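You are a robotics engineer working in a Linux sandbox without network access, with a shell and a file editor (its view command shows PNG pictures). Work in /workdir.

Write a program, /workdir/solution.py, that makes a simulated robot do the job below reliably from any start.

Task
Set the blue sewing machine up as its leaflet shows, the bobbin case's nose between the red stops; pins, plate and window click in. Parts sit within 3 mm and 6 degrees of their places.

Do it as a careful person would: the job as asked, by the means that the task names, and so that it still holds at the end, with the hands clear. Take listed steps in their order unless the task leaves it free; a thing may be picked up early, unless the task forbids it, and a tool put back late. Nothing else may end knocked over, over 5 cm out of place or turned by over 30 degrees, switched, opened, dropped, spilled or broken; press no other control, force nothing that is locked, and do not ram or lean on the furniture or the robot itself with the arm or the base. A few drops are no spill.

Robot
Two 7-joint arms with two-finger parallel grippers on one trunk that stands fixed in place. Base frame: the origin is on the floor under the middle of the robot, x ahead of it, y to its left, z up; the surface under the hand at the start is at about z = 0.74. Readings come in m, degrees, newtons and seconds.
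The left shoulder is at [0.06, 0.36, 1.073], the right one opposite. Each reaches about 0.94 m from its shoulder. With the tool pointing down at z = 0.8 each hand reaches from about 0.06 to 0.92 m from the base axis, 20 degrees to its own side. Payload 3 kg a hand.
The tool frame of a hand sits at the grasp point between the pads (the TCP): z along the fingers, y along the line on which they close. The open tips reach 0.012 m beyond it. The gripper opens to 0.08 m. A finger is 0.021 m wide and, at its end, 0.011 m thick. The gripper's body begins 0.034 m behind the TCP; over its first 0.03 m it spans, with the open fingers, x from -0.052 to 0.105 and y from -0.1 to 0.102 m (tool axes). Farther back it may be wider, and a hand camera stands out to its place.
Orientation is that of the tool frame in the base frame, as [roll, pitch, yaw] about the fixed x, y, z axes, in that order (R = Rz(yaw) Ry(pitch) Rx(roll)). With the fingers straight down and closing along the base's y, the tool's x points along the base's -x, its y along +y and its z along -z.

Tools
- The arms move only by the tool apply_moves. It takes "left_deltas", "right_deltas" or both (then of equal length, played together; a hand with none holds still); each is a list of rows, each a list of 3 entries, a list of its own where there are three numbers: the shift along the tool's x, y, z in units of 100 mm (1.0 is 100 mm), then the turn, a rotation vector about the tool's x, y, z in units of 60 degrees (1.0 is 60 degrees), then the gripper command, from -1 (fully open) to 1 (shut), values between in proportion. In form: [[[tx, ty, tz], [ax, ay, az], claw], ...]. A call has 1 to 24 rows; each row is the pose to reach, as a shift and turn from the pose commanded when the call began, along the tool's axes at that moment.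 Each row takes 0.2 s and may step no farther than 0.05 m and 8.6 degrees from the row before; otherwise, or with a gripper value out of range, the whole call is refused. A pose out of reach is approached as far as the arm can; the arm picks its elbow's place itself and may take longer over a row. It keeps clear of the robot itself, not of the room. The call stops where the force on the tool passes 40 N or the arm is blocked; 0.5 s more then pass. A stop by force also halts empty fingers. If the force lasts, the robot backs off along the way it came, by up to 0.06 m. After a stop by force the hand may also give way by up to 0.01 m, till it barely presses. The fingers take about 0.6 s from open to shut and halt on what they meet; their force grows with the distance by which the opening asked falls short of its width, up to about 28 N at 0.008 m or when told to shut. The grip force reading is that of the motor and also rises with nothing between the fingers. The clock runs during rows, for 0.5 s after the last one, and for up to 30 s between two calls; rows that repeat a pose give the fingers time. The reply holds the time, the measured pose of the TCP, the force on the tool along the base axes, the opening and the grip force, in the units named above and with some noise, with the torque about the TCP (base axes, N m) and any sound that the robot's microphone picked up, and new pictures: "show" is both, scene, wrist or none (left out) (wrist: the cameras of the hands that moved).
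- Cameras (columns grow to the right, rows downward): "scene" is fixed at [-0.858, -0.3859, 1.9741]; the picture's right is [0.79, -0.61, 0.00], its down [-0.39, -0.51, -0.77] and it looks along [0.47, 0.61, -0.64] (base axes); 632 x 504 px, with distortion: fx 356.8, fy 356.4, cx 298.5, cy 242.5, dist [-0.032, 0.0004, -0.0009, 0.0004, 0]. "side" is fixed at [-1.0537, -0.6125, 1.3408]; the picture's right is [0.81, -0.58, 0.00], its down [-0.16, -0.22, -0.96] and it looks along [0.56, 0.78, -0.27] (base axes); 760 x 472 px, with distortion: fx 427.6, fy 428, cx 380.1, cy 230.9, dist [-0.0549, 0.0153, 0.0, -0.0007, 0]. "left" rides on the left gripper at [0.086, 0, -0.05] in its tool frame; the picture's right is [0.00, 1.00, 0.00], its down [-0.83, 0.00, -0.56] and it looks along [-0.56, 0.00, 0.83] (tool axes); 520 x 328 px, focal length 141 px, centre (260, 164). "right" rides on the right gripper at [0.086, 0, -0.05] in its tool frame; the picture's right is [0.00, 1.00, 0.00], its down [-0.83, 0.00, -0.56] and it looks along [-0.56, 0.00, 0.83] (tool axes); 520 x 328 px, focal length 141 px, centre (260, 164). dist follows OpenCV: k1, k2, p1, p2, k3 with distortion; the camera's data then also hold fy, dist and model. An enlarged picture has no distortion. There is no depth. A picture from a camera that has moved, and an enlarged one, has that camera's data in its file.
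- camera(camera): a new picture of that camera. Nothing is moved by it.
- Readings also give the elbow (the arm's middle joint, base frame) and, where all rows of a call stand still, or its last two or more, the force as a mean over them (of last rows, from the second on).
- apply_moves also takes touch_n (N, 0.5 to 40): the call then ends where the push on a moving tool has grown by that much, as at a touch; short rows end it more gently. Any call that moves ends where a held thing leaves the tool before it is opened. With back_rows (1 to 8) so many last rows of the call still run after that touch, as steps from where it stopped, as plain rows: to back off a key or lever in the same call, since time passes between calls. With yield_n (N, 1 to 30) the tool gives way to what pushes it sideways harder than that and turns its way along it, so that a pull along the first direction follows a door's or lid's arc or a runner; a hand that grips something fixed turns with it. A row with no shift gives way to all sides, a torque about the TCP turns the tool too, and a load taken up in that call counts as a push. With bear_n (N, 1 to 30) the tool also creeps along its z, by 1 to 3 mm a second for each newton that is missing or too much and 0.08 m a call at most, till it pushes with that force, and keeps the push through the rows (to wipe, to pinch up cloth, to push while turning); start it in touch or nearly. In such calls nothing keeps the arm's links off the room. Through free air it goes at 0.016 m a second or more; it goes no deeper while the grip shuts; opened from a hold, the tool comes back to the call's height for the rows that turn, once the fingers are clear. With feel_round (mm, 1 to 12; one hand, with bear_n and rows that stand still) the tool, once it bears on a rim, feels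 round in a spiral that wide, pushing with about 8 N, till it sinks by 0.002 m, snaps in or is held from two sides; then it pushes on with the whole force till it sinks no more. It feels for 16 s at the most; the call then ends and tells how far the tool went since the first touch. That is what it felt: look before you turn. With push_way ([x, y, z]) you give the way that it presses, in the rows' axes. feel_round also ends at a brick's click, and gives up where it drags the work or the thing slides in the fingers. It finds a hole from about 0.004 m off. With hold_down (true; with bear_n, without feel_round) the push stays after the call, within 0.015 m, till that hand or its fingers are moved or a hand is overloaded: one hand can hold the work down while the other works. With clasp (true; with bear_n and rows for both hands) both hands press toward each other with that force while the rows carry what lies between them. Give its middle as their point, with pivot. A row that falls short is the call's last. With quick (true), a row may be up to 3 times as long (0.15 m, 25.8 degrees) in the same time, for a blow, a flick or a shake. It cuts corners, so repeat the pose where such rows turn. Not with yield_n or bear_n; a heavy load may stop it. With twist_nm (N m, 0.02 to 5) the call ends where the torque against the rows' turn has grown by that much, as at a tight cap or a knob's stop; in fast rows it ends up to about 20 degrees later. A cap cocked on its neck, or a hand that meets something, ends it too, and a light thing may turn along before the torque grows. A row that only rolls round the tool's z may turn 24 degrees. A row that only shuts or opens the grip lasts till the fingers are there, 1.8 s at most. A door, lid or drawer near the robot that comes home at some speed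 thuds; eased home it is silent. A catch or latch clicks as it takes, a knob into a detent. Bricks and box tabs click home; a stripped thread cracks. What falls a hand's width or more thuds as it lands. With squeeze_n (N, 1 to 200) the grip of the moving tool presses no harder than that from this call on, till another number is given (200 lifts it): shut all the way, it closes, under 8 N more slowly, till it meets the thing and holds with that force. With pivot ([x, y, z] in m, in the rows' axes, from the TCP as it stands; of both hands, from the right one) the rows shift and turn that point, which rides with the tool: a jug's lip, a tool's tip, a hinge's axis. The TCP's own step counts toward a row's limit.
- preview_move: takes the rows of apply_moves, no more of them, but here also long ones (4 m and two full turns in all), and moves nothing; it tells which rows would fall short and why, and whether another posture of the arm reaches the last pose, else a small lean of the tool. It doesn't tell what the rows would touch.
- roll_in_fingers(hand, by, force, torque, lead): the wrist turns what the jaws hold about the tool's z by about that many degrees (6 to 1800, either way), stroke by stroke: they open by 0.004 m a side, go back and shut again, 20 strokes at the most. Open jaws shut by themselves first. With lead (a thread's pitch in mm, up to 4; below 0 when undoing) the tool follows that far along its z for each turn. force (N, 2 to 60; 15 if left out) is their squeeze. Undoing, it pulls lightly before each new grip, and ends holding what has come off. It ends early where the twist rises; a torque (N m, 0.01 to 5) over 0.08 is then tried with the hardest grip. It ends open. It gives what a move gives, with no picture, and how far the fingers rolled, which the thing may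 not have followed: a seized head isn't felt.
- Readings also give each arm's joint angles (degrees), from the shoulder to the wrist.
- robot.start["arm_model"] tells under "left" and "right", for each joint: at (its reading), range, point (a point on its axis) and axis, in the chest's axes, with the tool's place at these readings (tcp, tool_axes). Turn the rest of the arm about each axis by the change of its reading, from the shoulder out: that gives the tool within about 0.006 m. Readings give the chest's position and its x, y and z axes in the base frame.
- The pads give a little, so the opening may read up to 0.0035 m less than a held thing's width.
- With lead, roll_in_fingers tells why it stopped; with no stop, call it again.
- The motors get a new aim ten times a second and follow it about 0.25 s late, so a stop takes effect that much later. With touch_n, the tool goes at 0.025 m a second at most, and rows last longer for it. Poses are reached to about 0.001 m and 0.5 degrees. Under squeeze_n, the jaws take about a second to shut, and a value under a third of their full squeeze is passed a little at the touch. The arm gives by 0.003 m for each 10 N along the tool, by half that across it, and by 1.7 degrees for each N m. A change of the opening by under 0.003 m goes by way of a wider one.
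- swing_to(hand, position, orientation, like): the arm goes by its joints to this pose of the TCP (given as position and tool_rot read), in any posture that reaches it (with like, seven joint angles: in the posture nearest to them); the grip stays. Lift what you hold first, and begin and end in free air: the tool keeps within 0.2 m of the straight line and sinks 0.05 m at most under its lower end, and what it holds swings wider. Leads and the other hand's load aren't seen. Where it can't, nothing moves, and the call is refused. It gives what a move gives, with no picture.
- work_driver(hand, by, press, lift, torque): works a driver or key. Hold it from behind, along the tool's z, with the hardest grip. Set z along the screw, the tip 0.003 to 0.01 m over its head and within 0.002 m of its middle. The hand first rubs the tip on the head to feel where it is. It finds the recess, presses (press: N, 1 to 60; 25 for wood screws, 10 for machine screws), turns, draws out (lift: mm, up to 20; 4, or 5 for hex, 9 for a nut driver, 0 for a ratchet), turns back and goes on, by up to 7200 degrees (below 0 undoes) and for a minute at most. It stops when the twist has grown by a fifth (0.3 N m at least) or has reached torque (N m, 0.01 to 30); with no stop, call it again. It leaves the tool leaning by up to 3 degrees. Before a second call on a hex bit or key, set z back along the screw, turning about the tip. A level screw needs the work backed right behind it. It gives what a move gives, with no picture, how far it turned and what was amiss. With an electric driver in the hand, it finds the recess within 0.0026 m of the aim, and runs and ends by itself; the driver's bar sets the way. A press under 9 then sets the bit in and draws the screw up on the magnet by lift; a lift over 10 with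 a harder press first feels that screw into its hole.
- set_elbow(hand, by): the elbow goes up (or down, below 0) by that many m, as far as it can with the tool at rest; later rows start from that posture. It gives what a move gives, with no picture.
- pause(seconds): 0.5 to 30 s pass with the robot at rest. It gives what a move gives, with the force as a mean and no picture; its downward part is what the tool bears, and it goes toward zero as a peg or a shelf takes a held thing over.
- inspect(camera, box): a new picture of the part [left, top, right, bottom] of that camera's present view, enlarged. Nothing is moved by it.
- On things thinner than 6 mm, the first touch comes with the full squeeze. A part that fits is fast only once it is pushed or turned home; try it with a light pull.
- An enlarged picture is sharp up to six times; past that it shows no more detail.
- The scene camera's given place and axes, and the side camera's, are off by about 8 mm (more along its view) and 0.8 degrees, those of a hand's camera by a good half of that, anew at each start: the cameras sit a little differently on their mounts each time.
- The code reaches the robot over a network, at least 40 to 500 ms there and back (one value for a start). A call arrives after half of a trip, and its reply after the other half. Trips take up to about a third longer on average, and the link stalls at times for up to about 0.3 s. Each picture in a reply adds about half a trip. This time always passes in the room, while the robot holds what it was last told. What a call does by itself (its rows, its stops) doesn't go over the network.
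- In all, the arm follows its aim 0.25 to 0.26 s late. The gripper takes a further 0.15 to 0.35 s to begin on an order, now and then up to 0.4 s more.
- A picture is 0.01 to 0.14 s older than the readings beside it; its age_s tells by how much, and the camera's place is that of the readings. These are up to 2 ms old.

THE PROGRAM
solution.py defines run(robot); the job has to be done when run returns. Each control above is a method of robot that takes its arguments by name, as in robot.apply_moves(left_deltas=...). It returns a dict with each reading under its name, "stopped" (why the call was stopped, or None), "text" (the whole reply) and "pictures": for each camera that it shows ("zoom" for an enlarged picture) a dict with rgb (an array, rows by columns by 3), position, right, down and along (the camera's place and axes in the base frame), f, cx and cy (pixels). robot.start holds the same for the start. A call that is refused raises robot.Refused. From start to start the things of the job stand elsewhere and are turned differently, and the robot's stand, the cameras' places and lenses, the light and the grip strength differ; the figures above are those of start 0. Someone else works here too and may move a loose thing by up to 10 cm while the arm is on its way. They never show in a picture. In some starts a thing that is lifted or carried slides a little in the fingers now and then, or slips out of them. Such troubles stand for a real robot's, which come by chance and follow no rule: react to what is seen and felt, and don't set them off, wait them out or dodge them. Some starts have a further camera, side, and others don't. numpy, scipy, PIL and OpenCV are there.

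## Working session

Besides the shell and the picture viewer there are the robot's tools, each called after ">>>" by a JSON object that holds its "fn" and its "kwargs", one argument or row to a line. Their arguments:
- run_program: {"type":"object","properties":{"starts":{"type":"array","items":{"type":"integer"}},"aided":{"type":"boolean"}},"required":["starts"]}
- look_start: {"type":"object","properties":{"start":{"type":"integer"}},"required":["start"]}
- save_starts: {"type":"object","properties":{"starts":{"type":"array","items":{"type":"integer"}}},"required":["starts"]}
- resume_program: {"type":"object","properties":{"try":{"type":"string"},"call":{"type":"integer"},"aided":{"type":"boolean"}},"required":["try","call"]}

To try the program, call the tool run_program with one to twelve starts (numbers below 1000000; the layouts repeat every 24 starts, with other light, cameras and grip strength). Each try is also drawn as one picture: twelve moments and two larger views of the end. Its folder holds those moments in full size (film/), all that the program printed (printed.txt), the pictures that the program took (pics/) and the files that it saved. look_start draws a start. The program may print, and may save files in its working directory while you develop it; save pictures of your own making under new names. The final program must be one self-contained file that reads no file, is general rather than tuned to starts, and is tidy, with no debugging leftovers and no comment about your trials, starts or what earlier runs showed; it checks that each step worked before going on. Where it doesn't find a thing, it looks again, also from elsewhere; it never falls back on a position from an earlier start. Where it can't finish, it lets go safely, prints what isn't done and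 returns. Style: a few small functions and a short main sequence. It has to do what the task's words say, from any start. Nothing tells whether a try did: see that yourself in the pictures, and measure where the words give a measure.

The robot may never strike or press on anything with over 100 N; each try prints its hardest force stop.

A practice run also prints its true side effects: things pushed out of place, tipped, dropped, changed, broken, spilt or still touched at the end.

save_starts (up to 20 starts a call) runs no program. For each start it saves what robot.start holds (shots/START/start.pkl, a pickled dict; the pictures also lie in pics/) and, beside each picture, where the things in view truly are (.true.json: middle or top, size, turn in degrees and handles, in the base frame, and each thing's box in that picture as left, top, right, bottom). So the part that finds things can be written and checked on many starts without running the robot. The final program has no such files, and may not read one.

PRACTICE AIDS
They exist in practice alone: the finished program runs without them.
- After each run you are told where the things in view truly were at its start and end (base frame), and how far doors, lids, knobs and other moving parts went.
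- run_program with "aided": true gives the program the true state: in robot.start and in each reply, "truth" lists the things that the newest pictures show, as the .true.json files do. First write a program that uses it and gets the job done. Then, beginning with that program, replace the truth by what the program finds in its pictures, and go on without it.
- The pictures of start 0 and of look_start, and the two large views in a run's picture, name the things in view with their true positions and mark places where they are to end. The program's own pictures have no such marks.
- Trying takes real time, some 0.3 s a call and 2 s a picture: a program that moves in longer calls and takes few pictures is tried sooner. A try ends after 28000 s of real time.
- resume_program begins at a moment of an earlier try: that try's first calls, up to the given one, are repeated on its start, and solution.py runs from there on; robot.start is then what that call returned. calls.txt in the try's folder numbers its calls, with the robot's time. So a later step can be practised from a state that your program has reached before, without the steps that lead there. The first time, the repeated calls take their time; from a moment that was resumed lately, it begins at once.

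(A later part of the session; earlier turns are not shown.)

```bash
cd /workdir; cat src/e_find.py src/g_steps.py src/h_main.py
```

```text
# ---------------------------------------------------------------- finding things

PARTS = {"left felt": FELT, "right felt": FELT, "plate": PLATE, "cone": CONE, "attachment": ATTACHMENT,
         "pin block": PIN_BLOCK, "bobbin case": CASE, "window": WINDOW, "wound bobbin": WOUND_BOBBIN,
         "hook": HOOK, "bare bobbin": BARE_BOBBIN, "spool holder": HOLDER, "spool": SPOOL}     # the most striking first
LEVELS = (0, 8, TRAY_LEVEL, BASE_TOP, BED_TOP)      # above the table, where a stray part may lie
# The middles of the pictures that cover the table, in the machine's axes.
LEFT_TILES = [(-75, 230), (95, 230), (95, 490), (-75, 490)]
FAR_TILES = [(-120, 60), (-20, 360), (190, 300), (0, 640)]
RIGHT_TILES = [(170, 90), (-120, -100), (-40, -300), (180, -160)]
TOP_TILES = [(50, -90, MACHINE_TOP), (50, 70, MACHINE_TOP)]
# Viewpoints as (distance, yaw, tilt, lean).
HOLE_VIEWS = [(250, 0, -10, -15), (220, 50, -10, -25), (250, 80, 10, 0), (160, 20, 25, -30), (135, 10, 0, 12),
              (220, -40, 0, -5), (300, 0, 30, 0)]
FELT_VIEWS = [(330, 0, 20, 0), (260, -40, 0, -5), (280, -75, -10, -25), (170, -20, 0, -20), (300, 0, -20, 0),
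              (250, 50, -10, -25), (280, 80, 10, 0), (170, 30, 10, -32)]


def find_machine(arm):
    """The machine's rough pose, from the hand's whole picture."""
    for shift in ((0, 0, 0), (-60, 0, 60), (0, 100, 0), (0, -200, 0)):
        arm.go(moved(arm.pose, shift))
        view = View(arm.robot.camera(camera=arm.side)["pictures"][arm.side], arm.pose, arm.mount)
        for pose in search(view, MACHINE, frame((700, -200, TABLE)), (200, 250, 0), range(-20, 21, 5), 5, 1):
            return refine([view], MACHINE, pose, (10, 10, 0, 0, 0, 5), reaches=(6, 4, 3))
    raise Trouble("the machine was not found")


def calibrate(arm, shape, pose, point, radius, viewpoints):
    """Looks at a shape from many sides, to learn both its pose and the camera's mount."""
    target = at(pose, point)
    views = [arm.look(target, radius) for away, yaw, tilt, lean in viewpoints
             if arm.travel(viewpoint(target, away, yaw, tilt, lean))]
    for span in (22, 6):
        arm.mount, pose, count = fit_mount(views, shape, pose, span)
    print(arm.side, len(views), arm.mount.round(2), pose[:3, 3].round(2), round(heading(pose), 2))
    if count < 4:
        raise Trouble(f"the {arm.side} camera could not be measured")
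    return pose


def viewpoints(arm, point, away):
    """Poses with room from which the camera sees the point, the ones nearly above it first."""
    slants = (-10, -10), (0, -10), (-10, 10), (0, 0), (0, 10), (10, 0), (20, 0), (35, -10)
    for yaws, farther in product(((0, -30, 30), np.multiply((90, 135, 180), -arm.sign)), (1, 1.3, 1.7)):
        for yaw, (tilt, lean) in product(yaws, slants):
            pose = viewpoint(point, farther * away, azimuth(point - arm.shoulder) / 2 + yaw, tilt, lean)
            if arm.spare_reach(pose) > 0 and arm.clearance(pose) > 15:
                if unhidden(np.array([point + (0, 0, 20)]), (pose @ CAMERA)[:3, 3], arm.things[:1]):
                    yield pose


def overview(arm, point, radius, away=370):
    """A picture of what lies around the point, or None."""
    arm.other.park()
    if any(map(arm.travel, islice(viewpoints(arm, point, away), 6))):
        return arm.look(point, radius)


def levels_at(place, thing, things):
    """The heights of the surfaces on which the thing could lie at that place."""
    return [TABLE] + [other.pose[2, 3] + solid[2] + solid[5] for other in things
                      if other is not thing and other.pose is not None for solid in other.shape.solids
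                      if distance([solid], np.r_[at(inv(other.pose), place)[:2], solid[2]]) < 1]


def screens(thing, things):
    """The other things that are apt to hide a part of the thing."""
    return [other for other in things
            if other.shape in (MACHINE, PIN, PIN_BLOCK, CONE) and other is not thing and other.pose is not None]


def rest(view, shape, pose, levels, others):
    """Tells the height of a thing by its size in the picture. If one of the levels is near, it rests on that."""
    pose = refine([view], shape, pose, (9, 9, 15, 0, 0, 0), others)
    ray, drop = shape.middle(pose) - view.eye, min(np.subtract(levels, shape.sole(pose)[2]), key=abs)
    return moved(pose, ray / ray[2] * drop) if abs(drop) < 5 else pose


def is_possible(place, thing, things, known):
    """Whether nothing else stands at that place and, if all around is known, something bears the thing there."""
    others = [other for other in things if other is not thing and other.pose is not None and other.shape is not UNKNOWN]
    gap = place[2] - max(levels_at(place, thing, others))
    return gap > -2 and (gap < 6 or not known) and all(
        norm((other.middle - place)[:2]) > 12 for other in others if other.shape.radius < 30)


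def spot(sights, thing, things, levels, postures=(np.eye(4),)):
    """Scores and poses, the best first, for the thing at one of the levels in the sights (views and their points)."""
    shape, others, found = thing.shape, screens(thing, things), []
    for (view, point), level, posture in product(sights, levels, postures):
        size, period = (shape.height / 2, 360) if is_lying(posture) else (shape.radius, shape.period or 1)
        step = 1.5 if size < 25 else 2.5
        yaws = np.arange(0, period, np.degrees(2 * step / max(size, 25)))
        for pose in search(view, shape, frame((*point[:2], TABLE + level)) @ posture, (160, 160, 0), yaws, step, 4):
            if is_possible(shape.sole(pose), thing, things, len(levels) > 1):
                pose = align(view, shape, pose, others, (1.3 * step, 1, 0.8))
                best = refine([view], shape, pose, (3, 3, 5, 0, 0, 0), others, (1,))
                found.append((rating(view, shape, best, others), pose))
    found.sort(key=lambda item: -item[0])
    print("spot", thing.name, *[f"{s:.2f}{at(inv(things[0].pose), shape.middle(p)).round()}{'L' * int(is_lying(p))}" for s, p in found[:3] if s > 0.4])
    return [(score, pose) for score, pose in found if score > 0.5]


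def survey(arm, tiles):
    """Pictures of the table beside the machine, each with the point in its middle."""
    points = [at(arm.things[0].pose, (x, y, 0)) for x, y in tiles]
    return [(view, point) for point in points if (view := overview(arm, point, 125))]


def find_laid_out(arm, thing, sights):
    """The pose of a thing that is still as it was laid out. If the sights don't show it, adds some from elsewhere."""
    tried = []
    for looker, tiles in ((arm, ()), (arm.other, RIGHT_TILES[:1]), (arm, FAR_TILES), (arm, np.add(LEFT_TILES, (40, 60)))):
        sights += survey(looker, tiles)
        if (pose := confirm(arm, thing, spot(sights, thing, arm.things, [thing.shape.level]), tried, 0.7)) is not None:
            return pose
    raise Trouble(f"the {thing.name} was not found")


def find_parts(left, right):
    """Finds the machine and the parts, and learns the cameras' mounts. Gives the things by name."""
    things = left.things
    machine = Thing("machine", MACHINE, find_machine(right))
    unknown = Thing("unknown", UNKNOWN, machine.pose)
    things += [machine, Thing("leaflet", LEAFLET, machine.pose), unknown]
    left.park()
    machine.pose = calibrate(right, MACHINE_HOLES, machine.pose, (52, -20, MACHINE_TOP), 45, HOLE_VIEWS)
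    sights = survey(left, LEFT_TILES)
    calibrate(left, FELT, find_laid_out(left, Thing("felt", FELT), sights), (0, 0, 4), 30, FELT_VIEWS)
    for view, _ in sights:
        view.remount(left.mount)
    for name, shape in PARTS.items():
        things.append(Thing(name, shape))
        things[-1].pose = find_laid_out(left, things[-1], sights)
    things.remove(unknown)
    named = {thing.name: thing for thing in things}
    plate = named["plate"].pose
    side = np.sign(at(inv(plate), named["window"].middle)[1])
    things.append(Thing("tray", TRAY, plate @ frame(yaw=90 + 90 * side) @ frame((0, -90, -TRAY_LEVEL))))
    for name, y in (("left pin", 27.5), ("right pin", -27.5)):
        things.append(Thing(name, PIN, named["pin block"].pose @ frame((0, y, 6))))
    return {thing.name: thing for thing in things}


def measure(view, thing, things, guess, span=10, depth=14, least=0.55):
    """The thing's pose from a close view, if it is within span beside the guess and within depth above or below it."""
    shape, best = thing.shape, (least, None)
    others = screens(thing, things)
    yaws = np.arange(-6, 7, 2) if is_lying(guess) else np.array((-6, 0, 6) if shape.period else (0,))
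    for reach, flip in product({0, depth}, (0, 180) if is_lying(guess) else (0,)):
        for pose in search(view, shape, guess, (span, span, reach), yaws + flip, 1, 2, others):
            levels = [shape.sole(guess)[2], TABLE + TRAY_LEVEL] + levels_at(shape.sole(pose), thing, things)
            pose = align(view, shape, rest(view, shape, pose, levels, others) if reach else pose, others)
            score = rating(view, shape, pose, others) - 0.01 * min(abs(pose - guess)[2, 3], 8)
            best = max(best, (score, pose), key=lambda item: item[0])
    print("  measure", thing.name, *(["9 9 9 9"] if best[1] is None else [(best[1] - guess)[:3, 3], round(heading(inv(guess) @ best[1]), 1)]), round(best[0], 2))
    return best[1]


def look_down(arm, point, radius, away):
    """A picture from above by the nearer hand that gets there, or None."""
    for looker in sorted((arm, arm.other), key=lambda hand: norm(hand.shoulder - point)):
        if view := overview(looker, point, radius, away):
            return view


def look_closely(arm, thing, guess, span, depth=0):
    """The thing's pose if a close look shows it near the guess, or None."""
    shape = thing.shape
    if view := look_down(arm, shape.middle(guess), max(shape.radius, shape.height / 2) + 25, 200 + shape.height / 2):
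        return measure(view, thing, arm.things, guess, span, depth, 0.62)


def confirm(arm, thing, guesses, tried, sure=1):
    """The first of the best few guesses that scores above sure or stands a close look. Skips places tried before."""
    for score, pose in guesses[:4]:
        if score > sure:
            return pose
        if all(norm(thing.shape.middle(pose) - place) > 8 for place in tried):
            tried.append(thing.shape.middle(pose))
            if (pose := look_closely(arm, thing, pose, 10, 14)) is not None:
                return pose


def find_anywhere(arm, thing, last, postures):
    """Looks for the thing around the place where it last was, and then all over the table and the machine."""
    tiles = [(*tile, 0) for tile in LEFT_TILES + FAR_TILES + RIGHT_TILES] + TOP_TILES
    points, tried = sorted(at(arm.things[0].pose, tiles), key=lambda point: norm(point - last)), []
    for point in [np.r_[last[:2], TABLE]] + points:
        if view := look_down(arm, point, 120, 370):
            levels = LEVELS if point[2] < TABLE + 1 else (MACHINE_TOP, MACHINE_TOP + 4)
            if (pose := confirm(arm, thing, spot([(view, point)], thing, arm.things, levels, postures), tried)) is not None:
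                return pose


def find_in_block(arm, pin):
    """The pin's pose if it stands in its block, or None."""
    block = next(thing for thing in arm.things if thing.shape is PIN_BLOCK)
    if (pose := find_anywhere(arm, block, block.middle, block.shape.postures)) is not None:
        for other in arm.things:
            if other.shape is PIN and other.pose is not None and block.distance(other.pose[:3, 3]) < 0:
                other.pose = pose @ inv(block.pose) @ other.pose
        block.pose = pose
    for y in (-27.5, 27.5):
        if (pose := look_closely(arm, pin, block.pose @ frame((0, y, 6)), 6)) is not None:
            return pose


def find_again(arm, thing):
    """Looks for a thing at its seat if it last was there, and otherwise wherever it may have got to."""
    shape, last, thing.pose = thing.shape, thing.pose, None
    was_at_seat = thing.seat is not None and norm((last - thing.seat)[:2, 3]) < 40
    if was_at_seat:
        thing.pose = look_closely(arm, thing, thing.seat, 15)
    if thing.pose is None and shape is PIN and last[2, 3] < TABLE + 25 and not is_lying(last):
        thing.pose = find_in_block(arm, thing)
    if thing.pose is None:
        thing.pose = find_anywhere(arm, thing, shape.middle(last), shape.postures[shape is PIN:])
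    if thing.pose is None and not was_at_seat:
        raise Trouble(f"the {thing.name} was not found")
    thing.pose = thing.seat if thing.pose is None else thing.pose


# ---------------------------------------------------------------- the steps

@dataclass
class Step:
    """How one part is fitted."""
    name: str
    side: str
    seat: tuple           # in the machine's axes
    hold: Hold
    entry: float          # how high above the seat the part must come in
    leave: float          # and where the fingers let it go,
    gap: float            # opening this far a side
    ways: tuple = ()      # the ways to hold it there; if none are given, any that have room
    lean: float = 0       # of the part as it goes in
    shy: float = 0        # how far toward the robot it keeps on the way in
    press: Press = None
    clicks: bool = False
    inside: str = ""      # the part on which it is centred


INTO_WELL, CAMERA_UP = ((0, 27, (0, 0, 0)),), (-35, -27, -45)
ON_FELT = MACHINE_TOP + 4
PIN_BY_TOP = Hold(6, 79, (40, 30), gap=8)
PIN_BY_FOOT = Hold(6, 26, (60,), offsets=((5, 0, 0),))
LYING_PIN = Hold(6, 72, (-90, -82, -75), offsets=((2.7, 0, 0),), edge=-10.5)
PIN_PRESS = Press(94, tilt=10, sway=(1, 1, 0))
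FELT_BY_RIM = Hold(46, 0.3, (0, -5, -10), gap=4)
STEPS = [
    Step("hook", "left", (*WELL, WELL_FLOOR), Hold(42, 4.5, (27,), gap=4), 18, 9.5, 1.5, INTO_WELL,
         shy=2.5, press=Press(10, 14, drag=(-4, 0))),
    Step("bobbin case", "left", (*WELL, WELL_FLOOR + 4),
         Hold(30, 4.3, (27,), tuple(a + b for a in (0, 180) for b in range(-45, 46, 15)), gap=4, edge=5), 11, 3.2, 2.5, INTO_WELL,
         press=Press(10.6, 8, sway=(2, 2, 12))),
    Step("wound bobbin", "left", (*WELL, WELL_FLOOR + 6.8), Hold(20.4, 3.8, (27,), edge=5), 11, 4.3, 3, INTO_WELL,
         press=Press(11.2), inside="bobbin case"),
    # One finger goes into the plate's hole, the other onto its short edge.
    Step("plate", "left", (*WELL, LEDGE), Hold(25, 0.5, (27,), (0, 180), ((0, 28, 0), (0, -28, 0)), 4), 9, 5.3, 2,
         ((0, 27, (0, 28, 0)), (0, 27, (0, -28, 0))), press=Press(5, 36, sway=(2.5, 0, 0), drag=(0, 3.5)), clicks=True),
    Step("window", "left", (*WELL, LEDGE + 2.5), Hold(22, 3, (27,), (0, 180), edge=5), 6, 2.5, 4, INTO_WELL,
         press=Press(10, tilt=33), clicks=True),
    # The attachment leans forward, or the hand would meet the machine's arm.
    Step("attachment", "left", (*PEGS, BASE_TOP + 1.7), Hold(42.3, 42.6, (0, 10), (90, 270), ((30, 0, 0), (40, 0, 0))),
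         14, 6, 12, ((270, 10, (40, 0, 0)), (270, 0, (30, 0, 0))), lean=10, press=Press(51.9)),
    Step("right pin", "right", (*RIGHT_HOLE, MACHINE_TOP - 18), PIN_BY_FOOT, 21, 3, 6, press=PIN_PRESS, clicks=True),
    Step("left pin", "right", (*LEFT_HOLE, MACHINE_TOP - 18), PIN_BY_FOOT, 21, 3, 6, press=PIN_PRESS, clicks=True),
    Step("left felt", "right", (*LEFT_HOLE, MACHINE_TOP), FELT_BY_RIM, 79, 35, 4),
    Step("right felt", "right", (*RIGHT_HOLE, MACHINE_TOP), FELT_BY_RIM, 79, 35, 4),
    Step("spool", "right", (*RIGHT_HOLE, ON_FELT), Hold(27, 30, CAMERA_UP), 75, 1, 4),
    Step("cone", "right", (*LEFT_HOLE, ON_FELT), Hold(28, 75, CAMERA_UP), 75, 1, 4),
    Step("bare bobbin", "right", (*WINDER, MACHINE_TOP + 2.8), Hold(20.4, 2.4, CAMERA_UP), 19, 1, 4,
         press=Press(12, 10, yaw=60, sway=(1, 1, 0))),
    Step("spool holder", "right", (*RIGHT_HOLE, ON_FELT + 56.5), Hold(16, 3.9, CAMERA_UP), 18.5, 1, 4)]


def ways_in(arm, part, step, seat, hold):
    """The ways in which the arm can hold the part as it goes to its seat."""
    return dict.fromkeys(step.ways, 12) or ways(arm, part, raised(seat, step.leave + 8), hold,
                                                step.entry + 10 - step.leave)


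def take_pin(arm, pin, step, seat):
    """The handier hand takes the pin by its top. If that is the other hand, this one takes it over near its foot."""
    _, helper, by_top = handiest(arm.other, pin, PIN_BY_TOP)
    there = ways_in(arm, pin, step, seat, by_top) if helper is arm else ways(helper, pin, pin.pose, by_top)
    if not pick(helper, pin, by_top, there):
        raise Trouble(f"neither hand can get at the {pin.name}")
    if helper is not arm:
        there = ways_in(arm, pin, step, seat, step.hold)
        hand_over(helper, step.hold, step.hold.grip(*max(there, key=there.get)))


def bring(arm, part, step, seat):
    """Fetches the part and lets it go at its seat."""
    if part.shape is PIN and not is_lying(part.pose):
        take_pin(arm, part, step, seat)
    else:
        hold = LYING_PIN if part.shape is PIN else step.hold
        fetch(arm, part, hold, ways_in(arm, part, step, seat, hold))
    lower(arm, seat @ frame((-step.lean / 10, 0, 0), pitch=-step.lean), step.entry, step.leave, step.shy)
    let_go(arm, seat, step.gap, max(step.entry, part.shape.height) - step.hold.height - step.leave + 12)


def is_at(part, seat, within):
    """Whether the part is that near to its seat, and turned like it."""
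    period = part.shape.period
    error = (heading(inv(seat) @ part.pose) + period / 2) % period - period / 2 if period else 0
    x, y, z = (part.pose - seat)[:3, 3]
    return max(np.hypot(x, y), abs(z) / 3, abs(error) / 4) < within and not is_lying(part.pose)


def finish(arm, part, step, seat, clicks):
    """Makes sure that the part is home, by pressing on it, by a look or both."""
    if step.press and not (step.clicks and arm.clicks > clicks):
        press(arm, part, seat, step.press, clicks + step.clicks)
        part.pose = seat
    if part.shape is CASE:
        face(arm, part, arm.pose)
    if part.shape is CASE or not step.press:
        look_at(arm, part, 5)
        if not is_at(part, seat, 2):
            raise Trouble(f"the {part.name} does not sit right")


# ---------------------------------------------------------------- the main sequence

def set_aside(arm):
    """Sets the held thing down on a free place of the table; a pin is laid down."""
    posture = frame(yaw=heading(arm.held.pose))
    if arm.held.shape is PIN:
        posture = raised(PIN.postures[1], 14) @ frame(yaw=-bearing(arm.grip))
    for place, yaw in product(islice(free_places(arm.things, arm.held, [posture]), 8), (0, 45, -45, 90, -90, 180)):
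        place = arm.held.shape.turned(place, yaw)
        hand = place @ inv(arm.grip)
        if arm.clearance(hand) > 2 and arm.travel(raised(hand, 25), [hand]):
            return put_down(arm, place)
    raise Trouble(f"there is no place to set the {arm.held.name} down")


def withdraw(arm):
    """Empties the hand and parks it."""
    if arm.held and arm.width < 2:
        arm.held = None
    for _ in range(5):
        if arm.clearance(arm.pose) < 6 and arm.clearance(raised(arm.pose, 20)) >= arm.clearance(arm.pose) - 1:
            arm.touch(raised(arm.pose, 20), 8, 4)
    if arm.held:
        set_aside(arm)
    arm.park()


def recover(arm, trouble, *things):
    print(f"Trying again: {trouble}.")
    withdraw(arm)
    withdraw(arm.other)
    for thing in things:
        find_again(arm, thing)


def free_spool(arm, spool, cone):
    for _ in range(3):
        try:
            return push_out(arm, spool, cone)
        except Trouble as trouble:
            recover(arm, trouble, cone, spool)


def carry_out(arm, part, step, seat):
    """Does one step. If something goes wrong, finds the part anew and tries again."""
    clicks, refit, part.seat = arm.clicks, False, seat
    for _ in range(5):
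        try:
            if refit or not is_at(part, seat, 4 if step.press else 2):
                refit = False
                bring(arm, part, step, seat)
            refit = True
            return finish(arm, part, step, seat, clicks)
        except Trouble as trouble:
            recover(arm, trouble, part)
    raise Trouble(f"the {part.name} could not be fitted")


def seat_of(step, parts):
    seat = parts["machine"].pose @ frame(step.seat)
    return moved(seat, (parts[step.inside].pose - seat)[:3, 3] * (1, 1, 0)) if step.inside else seat


def run(robot):
    things, steps = [], list(STEPS)
    arms = {side: Arm(robot, side, things) for side in ("left", "right")}
    arms["left"].other, arms["right"].other = arms["right"], arms["left"]
    try:
        parts = find_parts(arms["left"], arms["right"])
        for step in STEPS:
            if step.name == "right pin":
                free_spool(arms["right"], parts["spool"], parts["cone"])
            carry_out(arms[step.side], parts[step.name], step, seat_of(step, parts))
            steps.remove(step)
    except Trouble as trouble:
        print(f"Stopped: {trouble}. Not fitted: {', '.join(step.name for step in steps)}.")
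    for arm in arms.values():
        try:
            withdraw(arm)
        except Trouble as trouble:
            print(f"The {arm.side} hand stays where it is: {trouble}.")
```

```bash
cd /workdir; cat src/f_handle.py; cat devlog.py d1.py; cat sm.sh lg.sh
```

```text
# ---------------------------------------------------------------- choosing a grip

def room(arm, hand, hold, thing, rise):
    """How well the arm can come down to that pose, with open fingers round the thing; under 0 if it can't."""
    reach = min(arm.spare_reach(hand), arm.spare_reach(raised(hand, rise)) + 2)
    opening = hold.width + 2 * hold.gap
    gap = np.interp(reach, (-900, 1, 8, 48), (-900, 0, 5, 12)) if at(hand, fingers(opening))[:, 2].min() > TABLE else -50
    for up in (0, rise / 2, rise) if reach > -15 else ():
        gap = min(gap, arm.clearance(raised(hand, up), opening, [thing]))
        if gap < 0:
            break
    return gap if reach > -15 else gap - 50


def ways(arm, thing, pose, hold, rise=50):
    """The room for each usable way to hold the thing at that pose."""
    rooms = {way: room(arm, pose @ inv(hold.grip(*way)), hold, thing, rise) * (1 - hold.tilts.index(way[1]) / 20)
             for way in product(hold.yaws, hold.tilts, hold.offsets)}
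    return {way: value for way, value in rooms.items() if value > 0}


def optimum(value, bounds):
    return differential_evolution(lambda x: -value(x), bounds, strategy="rand1bin", maxiter=50, popsize=20,
                                  atol=0.2, polish=False, seed=0).x


def slanted_hold(arm, thing, hold):
    """The slanted variant of the hold that has the most room at a thing which is hard to get at."""
    shape = thing.shape
    most_roll = 35 if shape in (SPOOL, CONE, ATTACHMENT) else 0

    def variant(x):
        yaw = hold.yaws[int(x[0] * len(hold.yaws) / 360)] if shape.period else round(x[0])
        return hold.slanted(shape.height, tuple(range(yaw, yaw + 360, shape.period or 15)), x[1], x[2] * most_roll)

    def value(x):
        trial = variant(x)
        grip = trial.grip(trial.yaws[0], *trial.tilts, *trial.offsets)
        return room(arm, thing.pose @ inv(grip), trial, thing, 50) - abs(trial.roll) / 20 - abs(x[1]) / 60

    return variant(optimum(value, [(0, 359.9), (-85, 85) if shape is PIN else (-60, 60), (-1, 1)]))


def handiest(arm, thing, hold):
    """The most room that either hand has at the thing, that hand, and the hold or a slanted variant of it."""
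    def best(options):
        return max(((max(ways(hand, thing, thing.pose, option).values(), default=0), hand, option)
                    for hand, option in options), key=lambda item: item[0])

    plain = best([(arm, hold), (arm.other, hold)])
    if plain[0] > 3 or is_lying(thing.pose):
        return plain
    return best([plain[1:]] + [(hand, slanted_hold(hand, thing, hold)) for hand in (arm, arm.other)])


def pairs(here, there, shape):
    """Ways to take a thing here and to leave it there with one grip, the roomiest first."""
    found = [(a, b) for a, b in product(here, there) if a[1:] == b[1:] and (a[0] - b[0]) % (shape.period or 1) == 0]
    return sorted(found, key=lambda pair: 1 / here[pair[0]] + 1 / there[pair[1]])


def free_places(things, thing, postures):
    """Poses in which the thing can rest on the table for a while, the handiest first."""
    others = [other for other in things if other is not thing and other.pose is not None]
    spots = sorted(product(range(-150, 100, 40), range(-30, 500, 40)), key=lambda p: norm(np.subtract(p, (-70, 215))))
    for (x, y), posture in product(spots, postures):
        pose = things[0].pose @ frame((x, y, 0)) @ posture
        if min(other.distance(at(pose, thing.shape.points)).min() for other in others) > 20:
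            yield pose


# ---------------------------------------------------------------- picking up

def look_at(arm, thing, span=10):
    """Notes the pose of a thing that the camera faces."""
    view = arm.look(thing.middle, max(thing.shape.radius, thing.shape.height / 2) + span)
    pose = measure(view, thing, arm.things, thing.pose, span, 0 if thing.shape is PIN else 14)
    if pose is None:
        raise Trouble(f"the {thing.name} is not where it should be")
    thing.pose = pose


def face(arm, thing, hand, then=()):
    """Brings the camera, turned as on that hand, to where it sees the thing from above. Tells whether it got there."""
    camera = hand @ CAMERA
    away = max(150, 2.8 * thing.shape.radius) + thing.shape.height / 2
    best = moved(hand, thing.middle - away * unit(camera[:3, 2] - (0, 0, 0.9)) - camera[:3, 3])
    poses = (best, moved(best, 30 * unit(arm.shoulder - best[:3, 3]))) if camera[2, 2] < -0.25 else ()
    poses = chain(poses, viewpoints(arm, thing.middle, away + 30))
    return any(arm.travel(pose, then) for pose in islice(poses, 5) if arm.clearance(pose) > 3)


def close_on(arm, thing, hold, grip):
    if arm.set_opening(0):
        arm.set_opening(0)
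    print("  width", arm.width)
    if not -4 - abs(hold.roll) / 2 < arm.width + 1 - hold.width < 4:
        arm.set_opening(hold.width + 2 * hold.gap)
        thing.misses += 1
        raise Trouble(f"the fingers missed the {thing.name}")
    arm.held, arm.grip = thing, inv(arm.pose) @ thing.pose
    arm.grip[1, 3] = grip[1, 3]


def grasp(arm, thing, hold, grip):
    """Measures the thing's place, comes down on it, closes the fingers and lifts it."""
    look_at(arm, thing)
    hand = thing.pose @ inv(grip)
    arm.reach(raised(hand, at(thing.pose, thing.shape.points)[:, 2].max() - hand[2, 3] + 35))
    if arm.touch(hand, 4, 3) and (arm.pose - hand)[2, 3] > 2:
        thing.misses += 1
        raise Trouble(f"the fingers met something above the {thing.name}")
    arm.settle(hand, 0.7, 1)
    close_on(arm, thing, hold, grip)
    arm.go(raised(arm.pose, 40))


def best_room(rooms, there, shape):
    return max((rooms[way] for way, _ in pairs(rooms, there, shape)), default=0)


def pick(arm, thing, hold, there):
    """Takes the thing in a way that suits one of the ways there. Tells whether the arm could get at it."""
    here, best = ways(arm, thing, thing.pose, hold), {}
    for way, later in pairs(here, there, thing.shape):
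        best.setdefault(way, later)
    options = list(best.items())[:4 + thing.misses]
    for way, later in options[thing.misses:] + options[:thing.misses]:
        hand = thing.pose @ inv(hold.grip(*way))
        arm.other.park()
        arm.opening = hold.width + 2 * hold.gap
        if face(arm, thing, hand, [hand]):
            print(" ", arm.side, "way", way, round(here[way], 1), later, round(there[later], 1))
            thing.pose = thing.pose @ frame(yaw=way[0] - later[0])
            grasp(arm, thing, hold, hold.grip(*later))
            return True
    return False


CORNER = (95, 197)      # beside the machine, where the left hand gets at things
CONE_BY_TIP = Hold(25.5, 85.5, (-15, 0))
REACHING = Hold(27, 30, (0, 27, 40, 50))


def pushing_pose(arm, thing, ahead, shift, yaws):
    """The roomiest pose from which the rim of the held cone pushes the thing ahead: its room, itself and its yaw."""
    contact = frame(thing.pose[:3, 3] + (shift - thing.shape.radius) * ahead + (0, 0, 27), azimuth(ahead))

    def hand(x):
        return contact @ frame(0, 0, *x[1:]) @ frame((-19, 0, 0), x[0] - azimuth(ahead)) @ inv(arm.grip)

    def value(x):
        reach = 3 * arm.spare_reach(hand(x))
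        return reach - 50 if reach < -30 else min(reach, arm.clearance(hand(x), ignore=[thing]))

    best = optimum(value, [yaws, (-30, -6), (-25, 25)])
    print("  shove", value(best), best)
    return value(best), hand(best), best[0]


def shove(arm, thing, stroke, yaws):
    """Pushes the thing along the table and looks where it has got to. Gives the yaws to go on with, if there was room."""
    ahead = unit(stroke)
    gap, start, yaw = pushing_pose(arm, thing, ahead, -5, yaws)
    if gap < 0.5:
        return None
    _, end, yaw = pushing_pose(arm, thing, ahead, norm(stroke), (yaw - 15, yaw + 15))
    arm.reach(start)
    arm.touch(end, 8, 4)
    pushed = moved(thing.pose, stroke + (arm.pose - end)[:3, 3] * (1, 1, 0))
    arm.touch(arm.between([arm.pose, start], 7)[0], 15, 4)
    seen = measure(arm.look(thing.shape.middle(pushed), 40), thing, arm.things, pushed, 12, 0)
    thing.pose = pushed if seen is None else seen
    return yaw - 20, yaw + 20


def next_stroke(arm, thing):
    """A short and clear way along the table that brings the thing nearer to the machine's corner, or None."""
    way = at(arm.things[0].pose, (*CORNER, 0)) - thing.pose[:3, 3]
    others = [other for other in arm.things if other not in (thing, arm.held)]
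    for angle in (0, 15, -15, 30, -30, 45, -45) if norm(way) > 10 else ():
        stroke = turn((0, 0, angle)) @ way * min(1, 30 / norm(way)) * (1, 1, 0)
        points = np.vstack([at(moved(thing.pose, share * stroke), thing.shape.points) for share in (0.5, 1)])
        if all(other.distance(points).min() > 4 for other in others):
            return stroke


def push_out(arm, thing, cone):
    """If the thing stands behind the machine, where no hand fits, pushes it out with the cone to lengthen the hand."""
    x, y, _ = at(inv(arm.things[0].pose), thing.middle)
    if x < 105 or y > 215 or max(ways(arm.other, thing, thing.pose, REACHING).values(), default=0) > 5:
        return
    fetch(arm, cone, CONE_BY_TIP, dict.fromkeys(product((0,), CONE_BY_TIP.tilts, CONE_BY_TIP.offsets), 12))
    check_grip(arm)
    yaws = 0, 360
    for _ in range(8):
        if yaws and (stroke := next_stroke(arm, thing)) is not None:
            yaws = shove(arm, thing, stroke, yaws)
    set_aside(arm)


def loosened(thing, hold):
    """A hold that will do to move the thing, and the postures in which it can then be set down."""
    shape, yaws = thing.shape, range(0, 360, 45)
    if shape is PIN:
        return hold, [frame(yaw=yaw) @ PIN.postures[1] for yaw in yaws]
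    if is_lying(thing.pose):
        width = 2 * (shape.middle(thing.pose) - shape.sole(thing.pose))[2]
        hold = Hold(width, shape.height / 2 - 9, (-60, -68, -76, 60), offsets=((3, 0, 0),), edge=0)
        return hold, [frame((0, 0, max(0, 20 - shape.height / 2)), yaw) for yaw in yaws]
    if 8 < shape.height < 20 and thing.pose[2, 3] > TABLE + 30:
        hold = replace(hold, offsets=((0, 0, shape.height - hold.height - 3.7),))
    return hold if shape is FELT else replace(hold, tilts=(0, 15, -15, 27, -27, 40, -40, 50, -50)), [np.eye(4)]


def relay(arm, thing, hold, there, least):
    """Lets the hand that has most room, and more than least, set the thing where the arm can grip it as it needs."""
    loose, postures = loosened(thing, hold)
    most, helper, loose = handiest(arm, thing, loose)
    places = (place for place in free_places(arm.things, thing, postures)
              if is_lying(thing.pose) and thing.shape.period or best_room(ways(arm, thing, place, hold), there, thing.shape) > 3)
    for place in islice(places, 4 * len(postures) * (most > least)):
        if pick(helper, thing, loose, ways(helper, thing, place, loose)):
            return put_down(helper, place)


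def fetch(arm, thing, hold, there):
    """Gets the thing into the arm's hand, held in one of the ways there."""
    room = best_room(ways(arm, thing, thing.pose, hold), there, thing.shape)
    if room < 3:
        relay(arm, thing, hold, there, 2 * room)
    if not pick(arm, thing, hold, there):
        relay(arm, thing, hold, there, 0)
        if not pick(arm, thing, hold, there):
            raise Trouble(f"neither hand can get at the {thing.name}")


def bearing(grip):
    """The heading of a tilted hand's fingers in the axes of the thing that it holds."""
    return np.degrees(np.arctan2(grip[2, 1], grip[2, 0]))


def meet(giver, grip):
    """Carries the held thing to the lowest place where the other hand, facing the giver, can take it with that grip."""
    thing, taker = giver.held, giver.other
    giver.grip = giver.grip @ frame(yaw=bearing(giver.grip) - bearing(grip) + 180)
    tilt = np.degrees(np.arccos(giver.grip[2, :3] @ grip[2, :3])) / 2
    for z, y, x in product((150, 190, 230, 270), (340, 380, 300), (-50, -90)):
        hand = tool(at(giver.things[0].pose, (x, y, z)), -90 * taker.sign, tilt)
        poses = (giver, hand @ grip @ inv(giver.grip)), (taker, hand), (taker, hand @ frame((0, 0, -90)))
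        if all(min(arm.spare_reach(pose), arm.clearance(pose, ignore=[thing])) > 20 for arm, pose in poses):
            if giver.travel(poses[0][1]):
                return
    raise Trouble(f"the hands have no room to pass the {thing.name}")


def hand_over(giver, hold, grip):
    """Passes the held round thing to the other hand."""
    thing, taker = giver.held, giver.other
    meet(giver, grip)
    check_grip(giver)
    taker.opening = hold.width + 20
    hand = thing.pose @ inv(grip)
    taker.reach(hand @ frame((0, 0, -90)))
    taker.go(hand @ frame((0, 0, -25)))
    taker.touch(hand, 4, 3)
    taker.settle(hand, 0.7, 1)
    close_on(taker, thing, hold, grip)
    giver.held = None
    giver.set_opening(hold.width + 20)
    giver.go(giver.pose @ frame((0, 0, -90)))
    giver.park()


# ---------------------------------------------------------------- putting down

def check_grip(arm):
    """Looks at the thing in the fingers and notes how far it has slid and turned."""
    thing, shape, half = arm.held, arm.held.shape, arm.width / 2 + 0.5
    view = arm.look(thing.middle, max(24, shape.radius + 10, shape.height / 2 + 10))
    pads = [Thing("", Shape([box(-9, 9, half, half + 15, -34, 12), box(-9, 9, -half - 15, -half, -34, 12)]), arm.pose)]
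    is_edge_on = shape.height < 20 and shape is not HOOK and unit(at(inv(thing.pose), view.eye))[2] < 0.45
    best = thing.pose if is_edge_on else best_fit(view, shape, thing.pose, arm.pose, pads)
    if shape is CASE:
        best = pointed(view, shape, best, 40)
    print("  held", round(arm.width, 1), "agree", round(agreement(view, shape, thing.pose, pads), 2), round(agreement(view, shape, best, pads), 2), "shift 0", (best - thing.pose)[:3, 3], turn_vector(inv(thing.pose) @ best))
    thing.pose, arm.grip = best, inv(arm.pose) @ best


def best_fit(view, shape, pose, hand, others):
    """The pose into which a thing has slid between the fingers of that hand; the noted one unless the view is clear."""
    pivot = hand @ frame((0, 0, 9))
    unslid = refine([view], shape, pose, (0, 1, 0, 0, 0, 0), others, axes=pivot)
    starts = [unslid]
    for pitch in (0, -10, 10):
        turned = pivot @ frame(pitch=pitch) @ inv(pivot) @ unslid
        starts += search(view, shape, turned, (6, 0, 6), step=0.75, count=1, others=others, axes=hand)

    def merit(fit):
        shift = norm(at(fit, shape.points) - at(unslid, shape.points), axis=1).mean()
        return agreement(view, shape, fit, others) - 0.02 * shift - 0.005 * norm(turn_vector(inv(pose) @ fit))

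    best = max((refine([view], shape, start, (2, 0.3, 2, 0, 4, 0), others, axes=pivot) for start in starts), key=merit)
    return best if merit(best) > merit(unslid) + 0.04 else pose


def above(arm, seat):
    return (arm.held.pose - seat)[2, 3]


def lower(arm, seat, entry, leave, shy):
    """Brings the held thing to entry above its seat and shy short of it, then down to leave above it.

    If it catches on a rim, feels round for the way in."""
    arm.reach(raised(seat @ inv(arm.grip), entry + 18), [seat @ inv(arm.grip)])
    check_grip(arm)
    hand = seat @ inv(arm.grip)
    start = raised(seat @ frame((-shy, 0, 0)) @ inv(arm.grip), entry)
    if not arm.touch(start, 3, 4):
        arm.settle(start)
    for width in (3, 5, 8, None):
        if not arm.touch(raised(arm.pose, max(leave - 1 - above(arm, seat), -8)), 3) and above(arm, seat) > leave + 1:
            arm.touch(raised(arm.pose, leave - 1 - above(arm, seat)), 4, 3)
        print("  lowered", (arm.pose - hand)[:3, 3])
        if above(arm, seat) < leave + 2:
            break
        if not width:
            raise Trouble(f"the {arm.held.name} does not go in")
        arm.feel_round(width, 8)
    centred = raised(hand, above(arm, seat) + 0.5)
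    if norm((arm.pose - centred)[:2, 3]) > 1 and not arm.touch(centred, 3):
        arm.settle(centred, 0.5, 1)
        print("  lowered", (arm.pose - hand)[:3, 3])


def let_go(arm, pose, gap, rise):
    """Opens the fingers by gap a side and draws them up."""
    arm.set_opening(arm.width + 1 + 2 * gap)
    arm.held.pose, arm.held = pose, None
    arm.go(raised(arm.pose, max(rise, 25)), step=15)


def put_down(arm, place):
    shape = arm.held.shape
    arm.reach(raised(place @ inv(arm.grip), 25))
    check_grip(arm)
    hand = place @ inv(arm.grip)
    arm.touch(raised(hand, 4), 3, 4)
    arm.touch(raised(hand, -3), 2)
    print("  put down", (arm.pose - hand)[:3, 3])
    let_go(arm, raised(place, TABLE - shape.sole(place)[2]), 5, shape.height + 25)


@dataclass
class Press:
    """How the finger tips press on the middle of a part."""
    height: float                 # at which they come to rest above the part's seat
    opening: float = 0
    tilt: float = 27
    yaw: float = 0
    sway: tuple = (2.5, 2.5, 0)   # along x, along y and about z, to rub the part in
    drag: tuple = (0, 0)          # how far it is rubbed along x, and along y away from the finger that meets it first


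def rub(arm, shift, sway):
    """Presses down and sways while it goes by the shift, so that a part under the tips finds its seat."""
    poses = []
    for angle in np.linspace(0, 4 * np.pi, 23):
        size = min(1, angle / 2, (4 * np.pi - angle) / 2)
        x, y, twist = size * np.multiply(sway, (np.cos(angle), np.sin(angle), np.sin(angle / 2)))
        poses.append(moved(arm.pose, np.multiply(shift, min(1, angle / 4)) + (x, y, 0), (0, 0, twist)))
    arm.play(poses, bear_n=5, push_way=(-arm.pose[2, :3]).tolist())
    arm.go(raised(arm.pose, 5))


def press(arm, part, seat, how, clicks):
    """Presses on a part until it is down and there have been that many clicks; rubs it if it stands proud."""
    arm.other.park()
    arm.opening, snaps = how.opening, arm.clicks < clicks
    tips = frame((-10.5 * min(how.tilt / 15, 1), 0, -12))
    hand, home = (tool(at(pose, (0, 0, how.height)), how.yaw, how.tilt) @ tips for pose in (part.pose, seat))
    arm.reach(raised(hand, 22))
    for rubs_left in (3, 2, 1, 0):
        arm.touch(raised(hand, 7), 3, 4)
        torque = arm.torque
        arm.touch(raised(hand, -6), 12 if snaps else 3)
        height, downhill = (arm.pose - home)[2, 3], np.sign(torque - arm.torque)[0]
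        print("  pressed", (arm.pose - home)[:3, 3], arm.clicks, arm.torque - torque)
        is_home = arm.clicks >= clicks if snaps else -1.5 < height < 0.8
        if is_home or height < -4 or not rubs_left:
            break
        rub(arm, np.multiply((*how.drag, 0), (1, downhill, 0)) + (home - hand)[:3, 3] * (1, 1, 0), how.sway)
        hand = home
    arm.go(raised(arm.pose, 22))
    if not is_home:
        part.pose = raised(seat, max(height, 0))
        raise Trouble(f"the {part.name} is not home")


import pickle as _pk, time as _time, builtins as _bi, traceback as _tb
np.set_printoptions(suppress=True, linewidth=170, precision=2)
_log = open('log.txt', 'w')
def print(*a):
    a = [round(float(x), 2) if isinstance(x, (float, np.floating)) else x for x in a]
    _bi.print(*a, file=_log, flush=True)
    if str(a[0]).startswith(('Stopped', 'The ')): _bi.print(*a)
class Spy:
    "logs every picture with its readings"
    def __init__(s, r, n=0): s.r, s.n, s.start, s.Refused, s.last = r, n, r.start, r.Refused, r.start
    def __getattr__(s, name):
        def call(**kw):
            rep = getattr(s.r, name)(**kw); s.n += 1
            if 'left_position' in rep: s.last = rep
            for k, p in rep.get('pictures', {}).items():
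                arm = ARMS.get(kw.get('camera', k))
                extra = dict(mount=arm.mount, things={t.name: t.pose for t in arm.things}, held=arm.held and arm.held.name) if arm else {}
                _pk.dump(dict(p, cam=kw.get('camera', k), rep={a: b for a, b in s.last.items() if a != 'pictures'}, truth=rep.get('truth'), **extra), open(f'p{s.n:04d}.pkl', 'wb'))
                print(f'   [{s.n}] pic')
            note = ' / '.join(l for l in rep['text'].split('\n') if not l.startswith(('clock', 'left_', 'right_', 'chest', 'left joints', 'right joints', 'truth', 'stops so far', 'hardest press')))
            if name not in ('inspect', 'camera') and note and not (name == 'preview_move' and 'short' not in note): print(f'   [{s.n}] ' + note.replace('the force on the tool changed by as much as was asked', 'touch').split('; the commanded')[0][:200])
            if 'passed its limit' in rep['text'] or 'blocked' in rep['text']:
                for k in ('left', 'right'):
                    if k + '_deltas' in kw: print('   at', 1000 * np.array(rep[k + '_position']), rep[k + '_tool_rot'], 'F', rep[k + '_force'], 'T', rep[k + '_wrist_torque'], 'J', rep[k + '_joint angles'], 'E', rep[k + '_elbow'])
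            return rep
        return call
ARMS = {}
_init = Arm.__init__
def _new(self, robot, side, things): _init(self, robot, side, things); ARMS[side] = self
Arm.__init__ = _new
def dump(name):
    left, right = ARMS['left'], ARMS['right']; robot = left.robot
    left.robot = right.robot = None
    _pk.dump((left, right, robot.n), open(f"ck_{name.replace(' ', '')}.pkl", "wb"))
    left.robot = right.robot = robot
    print(f"== {name}: call {robot.n}, clock {robot.last['clock']:.0f}, cpu {_time.process_time():.0f}")
def restore(path, robot):
    left, right, n = _pk.load(open(path, "rb"))
    robot = Spy(robot, n)
    for arm in left, right: arm.robot = robot; arm.note(robot.start); ARMS[arm.side] = arm
    return left, right, {t.name: t for t in left.things}
import sys as _sys, types as _types
_m = _sys.modules.setdefault('sol', _types.ModuleType('sol'))
for _c in (Arm, Thing, Shape, Hold): _c.__module__ = 'sol'; setattr(_m, _c.__name__, _c)
SHAPES = {k: v for k, v in globals().items() if isinstance(v, Shape)}
Shape.__reduce__ = lambda s: (_shape, ([k for k, v in SHAPES.items() if v is s][0],))
def _shape(k): return SHAPES[k]
_shape.__module__ = 'sol'; _m._shape = _shape
_carry_out, _run = carry_out, run
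def carry_out(arm, part, *a):
    dump(part.name); _carry_out(arm, part, *a)
_free = free_spool
def free_spool(*a):
    dump('push'); _free(*a)
def run(robot):
    _run(Spy(robot)); dump('end')
def resume(robot, run, name, last=None):
    left, right, T = restore(f"/workdir/runs/{run}/ck_{name.replace(' ', '')}.pkl", robot)
    names = [s.name for s in STEPS]
    try:
        if name == 'push': free_spool(right, T['spool'], T['cone']); name = 'right pin'
        for step in STEPS[names.index(name):names.index(last) + 1 if last else None]:
            carry_out(ARMS[step.side], T[step.name], step, seat_of(step, T))
    except Trouble as trouble: print('Stopped:', trouble)
    withdraw(left); withdraw(right); dump('end')
#!/bin/bash
# sm.sh run : one line per step
python3 - "$@" <<'P'
import sys,re,glob
for d in sorted(glob.glob(f'/workdir/runs/{sys.argv[1]}*'),key=lambda d:int(d.split('start')[1])):
    print('--',d.split('/')[-1])
    t=open(d+'/log.txt').read()
    for part in re.split(r'^== ',t,flags=re.M)[1:]:
        L=part.split('\n'); name=L[0].split(':')[0]; call=re.search(r'call (\d+), clock (\d+)',L[0]); o=f'{name[-9:]:9s} {call[1]:>3s} '
        for l in L[1:]:
            n=[round(float(x),1) for x in re.findall(r'-?\d+\.?\d*',l)]
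            if l.startswith('  measure'): o+=f'm{np3(n)} ' if 0 else f'm({n[0]:g},{n[1]:g},{n[2]:g};{n[3]:g};{l.split()[-1]}) '
            elif l.startswith('  held'): o+=f'h({n[1]:g}>{n[2]:g};{n[4]:g},{n[5]:g},{n[6]:g}) '
            elif l.startswith('  lowered'): o+=f'L({n[0]:g},{n[1]:g},{n[2]:g}) '
            elif l.startswith('  pressed'): o+=f'P({n[2]:g}) '
            elif l.startswith('  put down'): o+='PUT '
            elif l.startswith(('Trying','Stopped')): o+='!!'+l.split(': ',1)[1][:60]+' '
            elif l.startswith('spot'): o+='s'+' '.join(l.split()[-4:])+' '
            if 'heard' in l: o+=l.split('heard: ')[1].split(' /')[0].upper()+' '
            if 'N' in l and 'passed' in l: o+='FORCE '
        print(o)
P
#!/bin/bash
# lg.sh run from [to] : part of a log without the noise
awk -v a="== $2" -v b="== ${3:-zzzz}" 'index($0,a)==1{p=1} index($0,b)==1{p=0} p' runs/$1/log.txt | grep -v -E "^ +\[[0-9]+\] (stopped in row [0-9]+ \([a-z]+ hand\): touch)$" | awk '/^ +\[[0-9]+\] pic$/{printf "%s", $1; next} {print}' | cut -c1-${W:-170}
```

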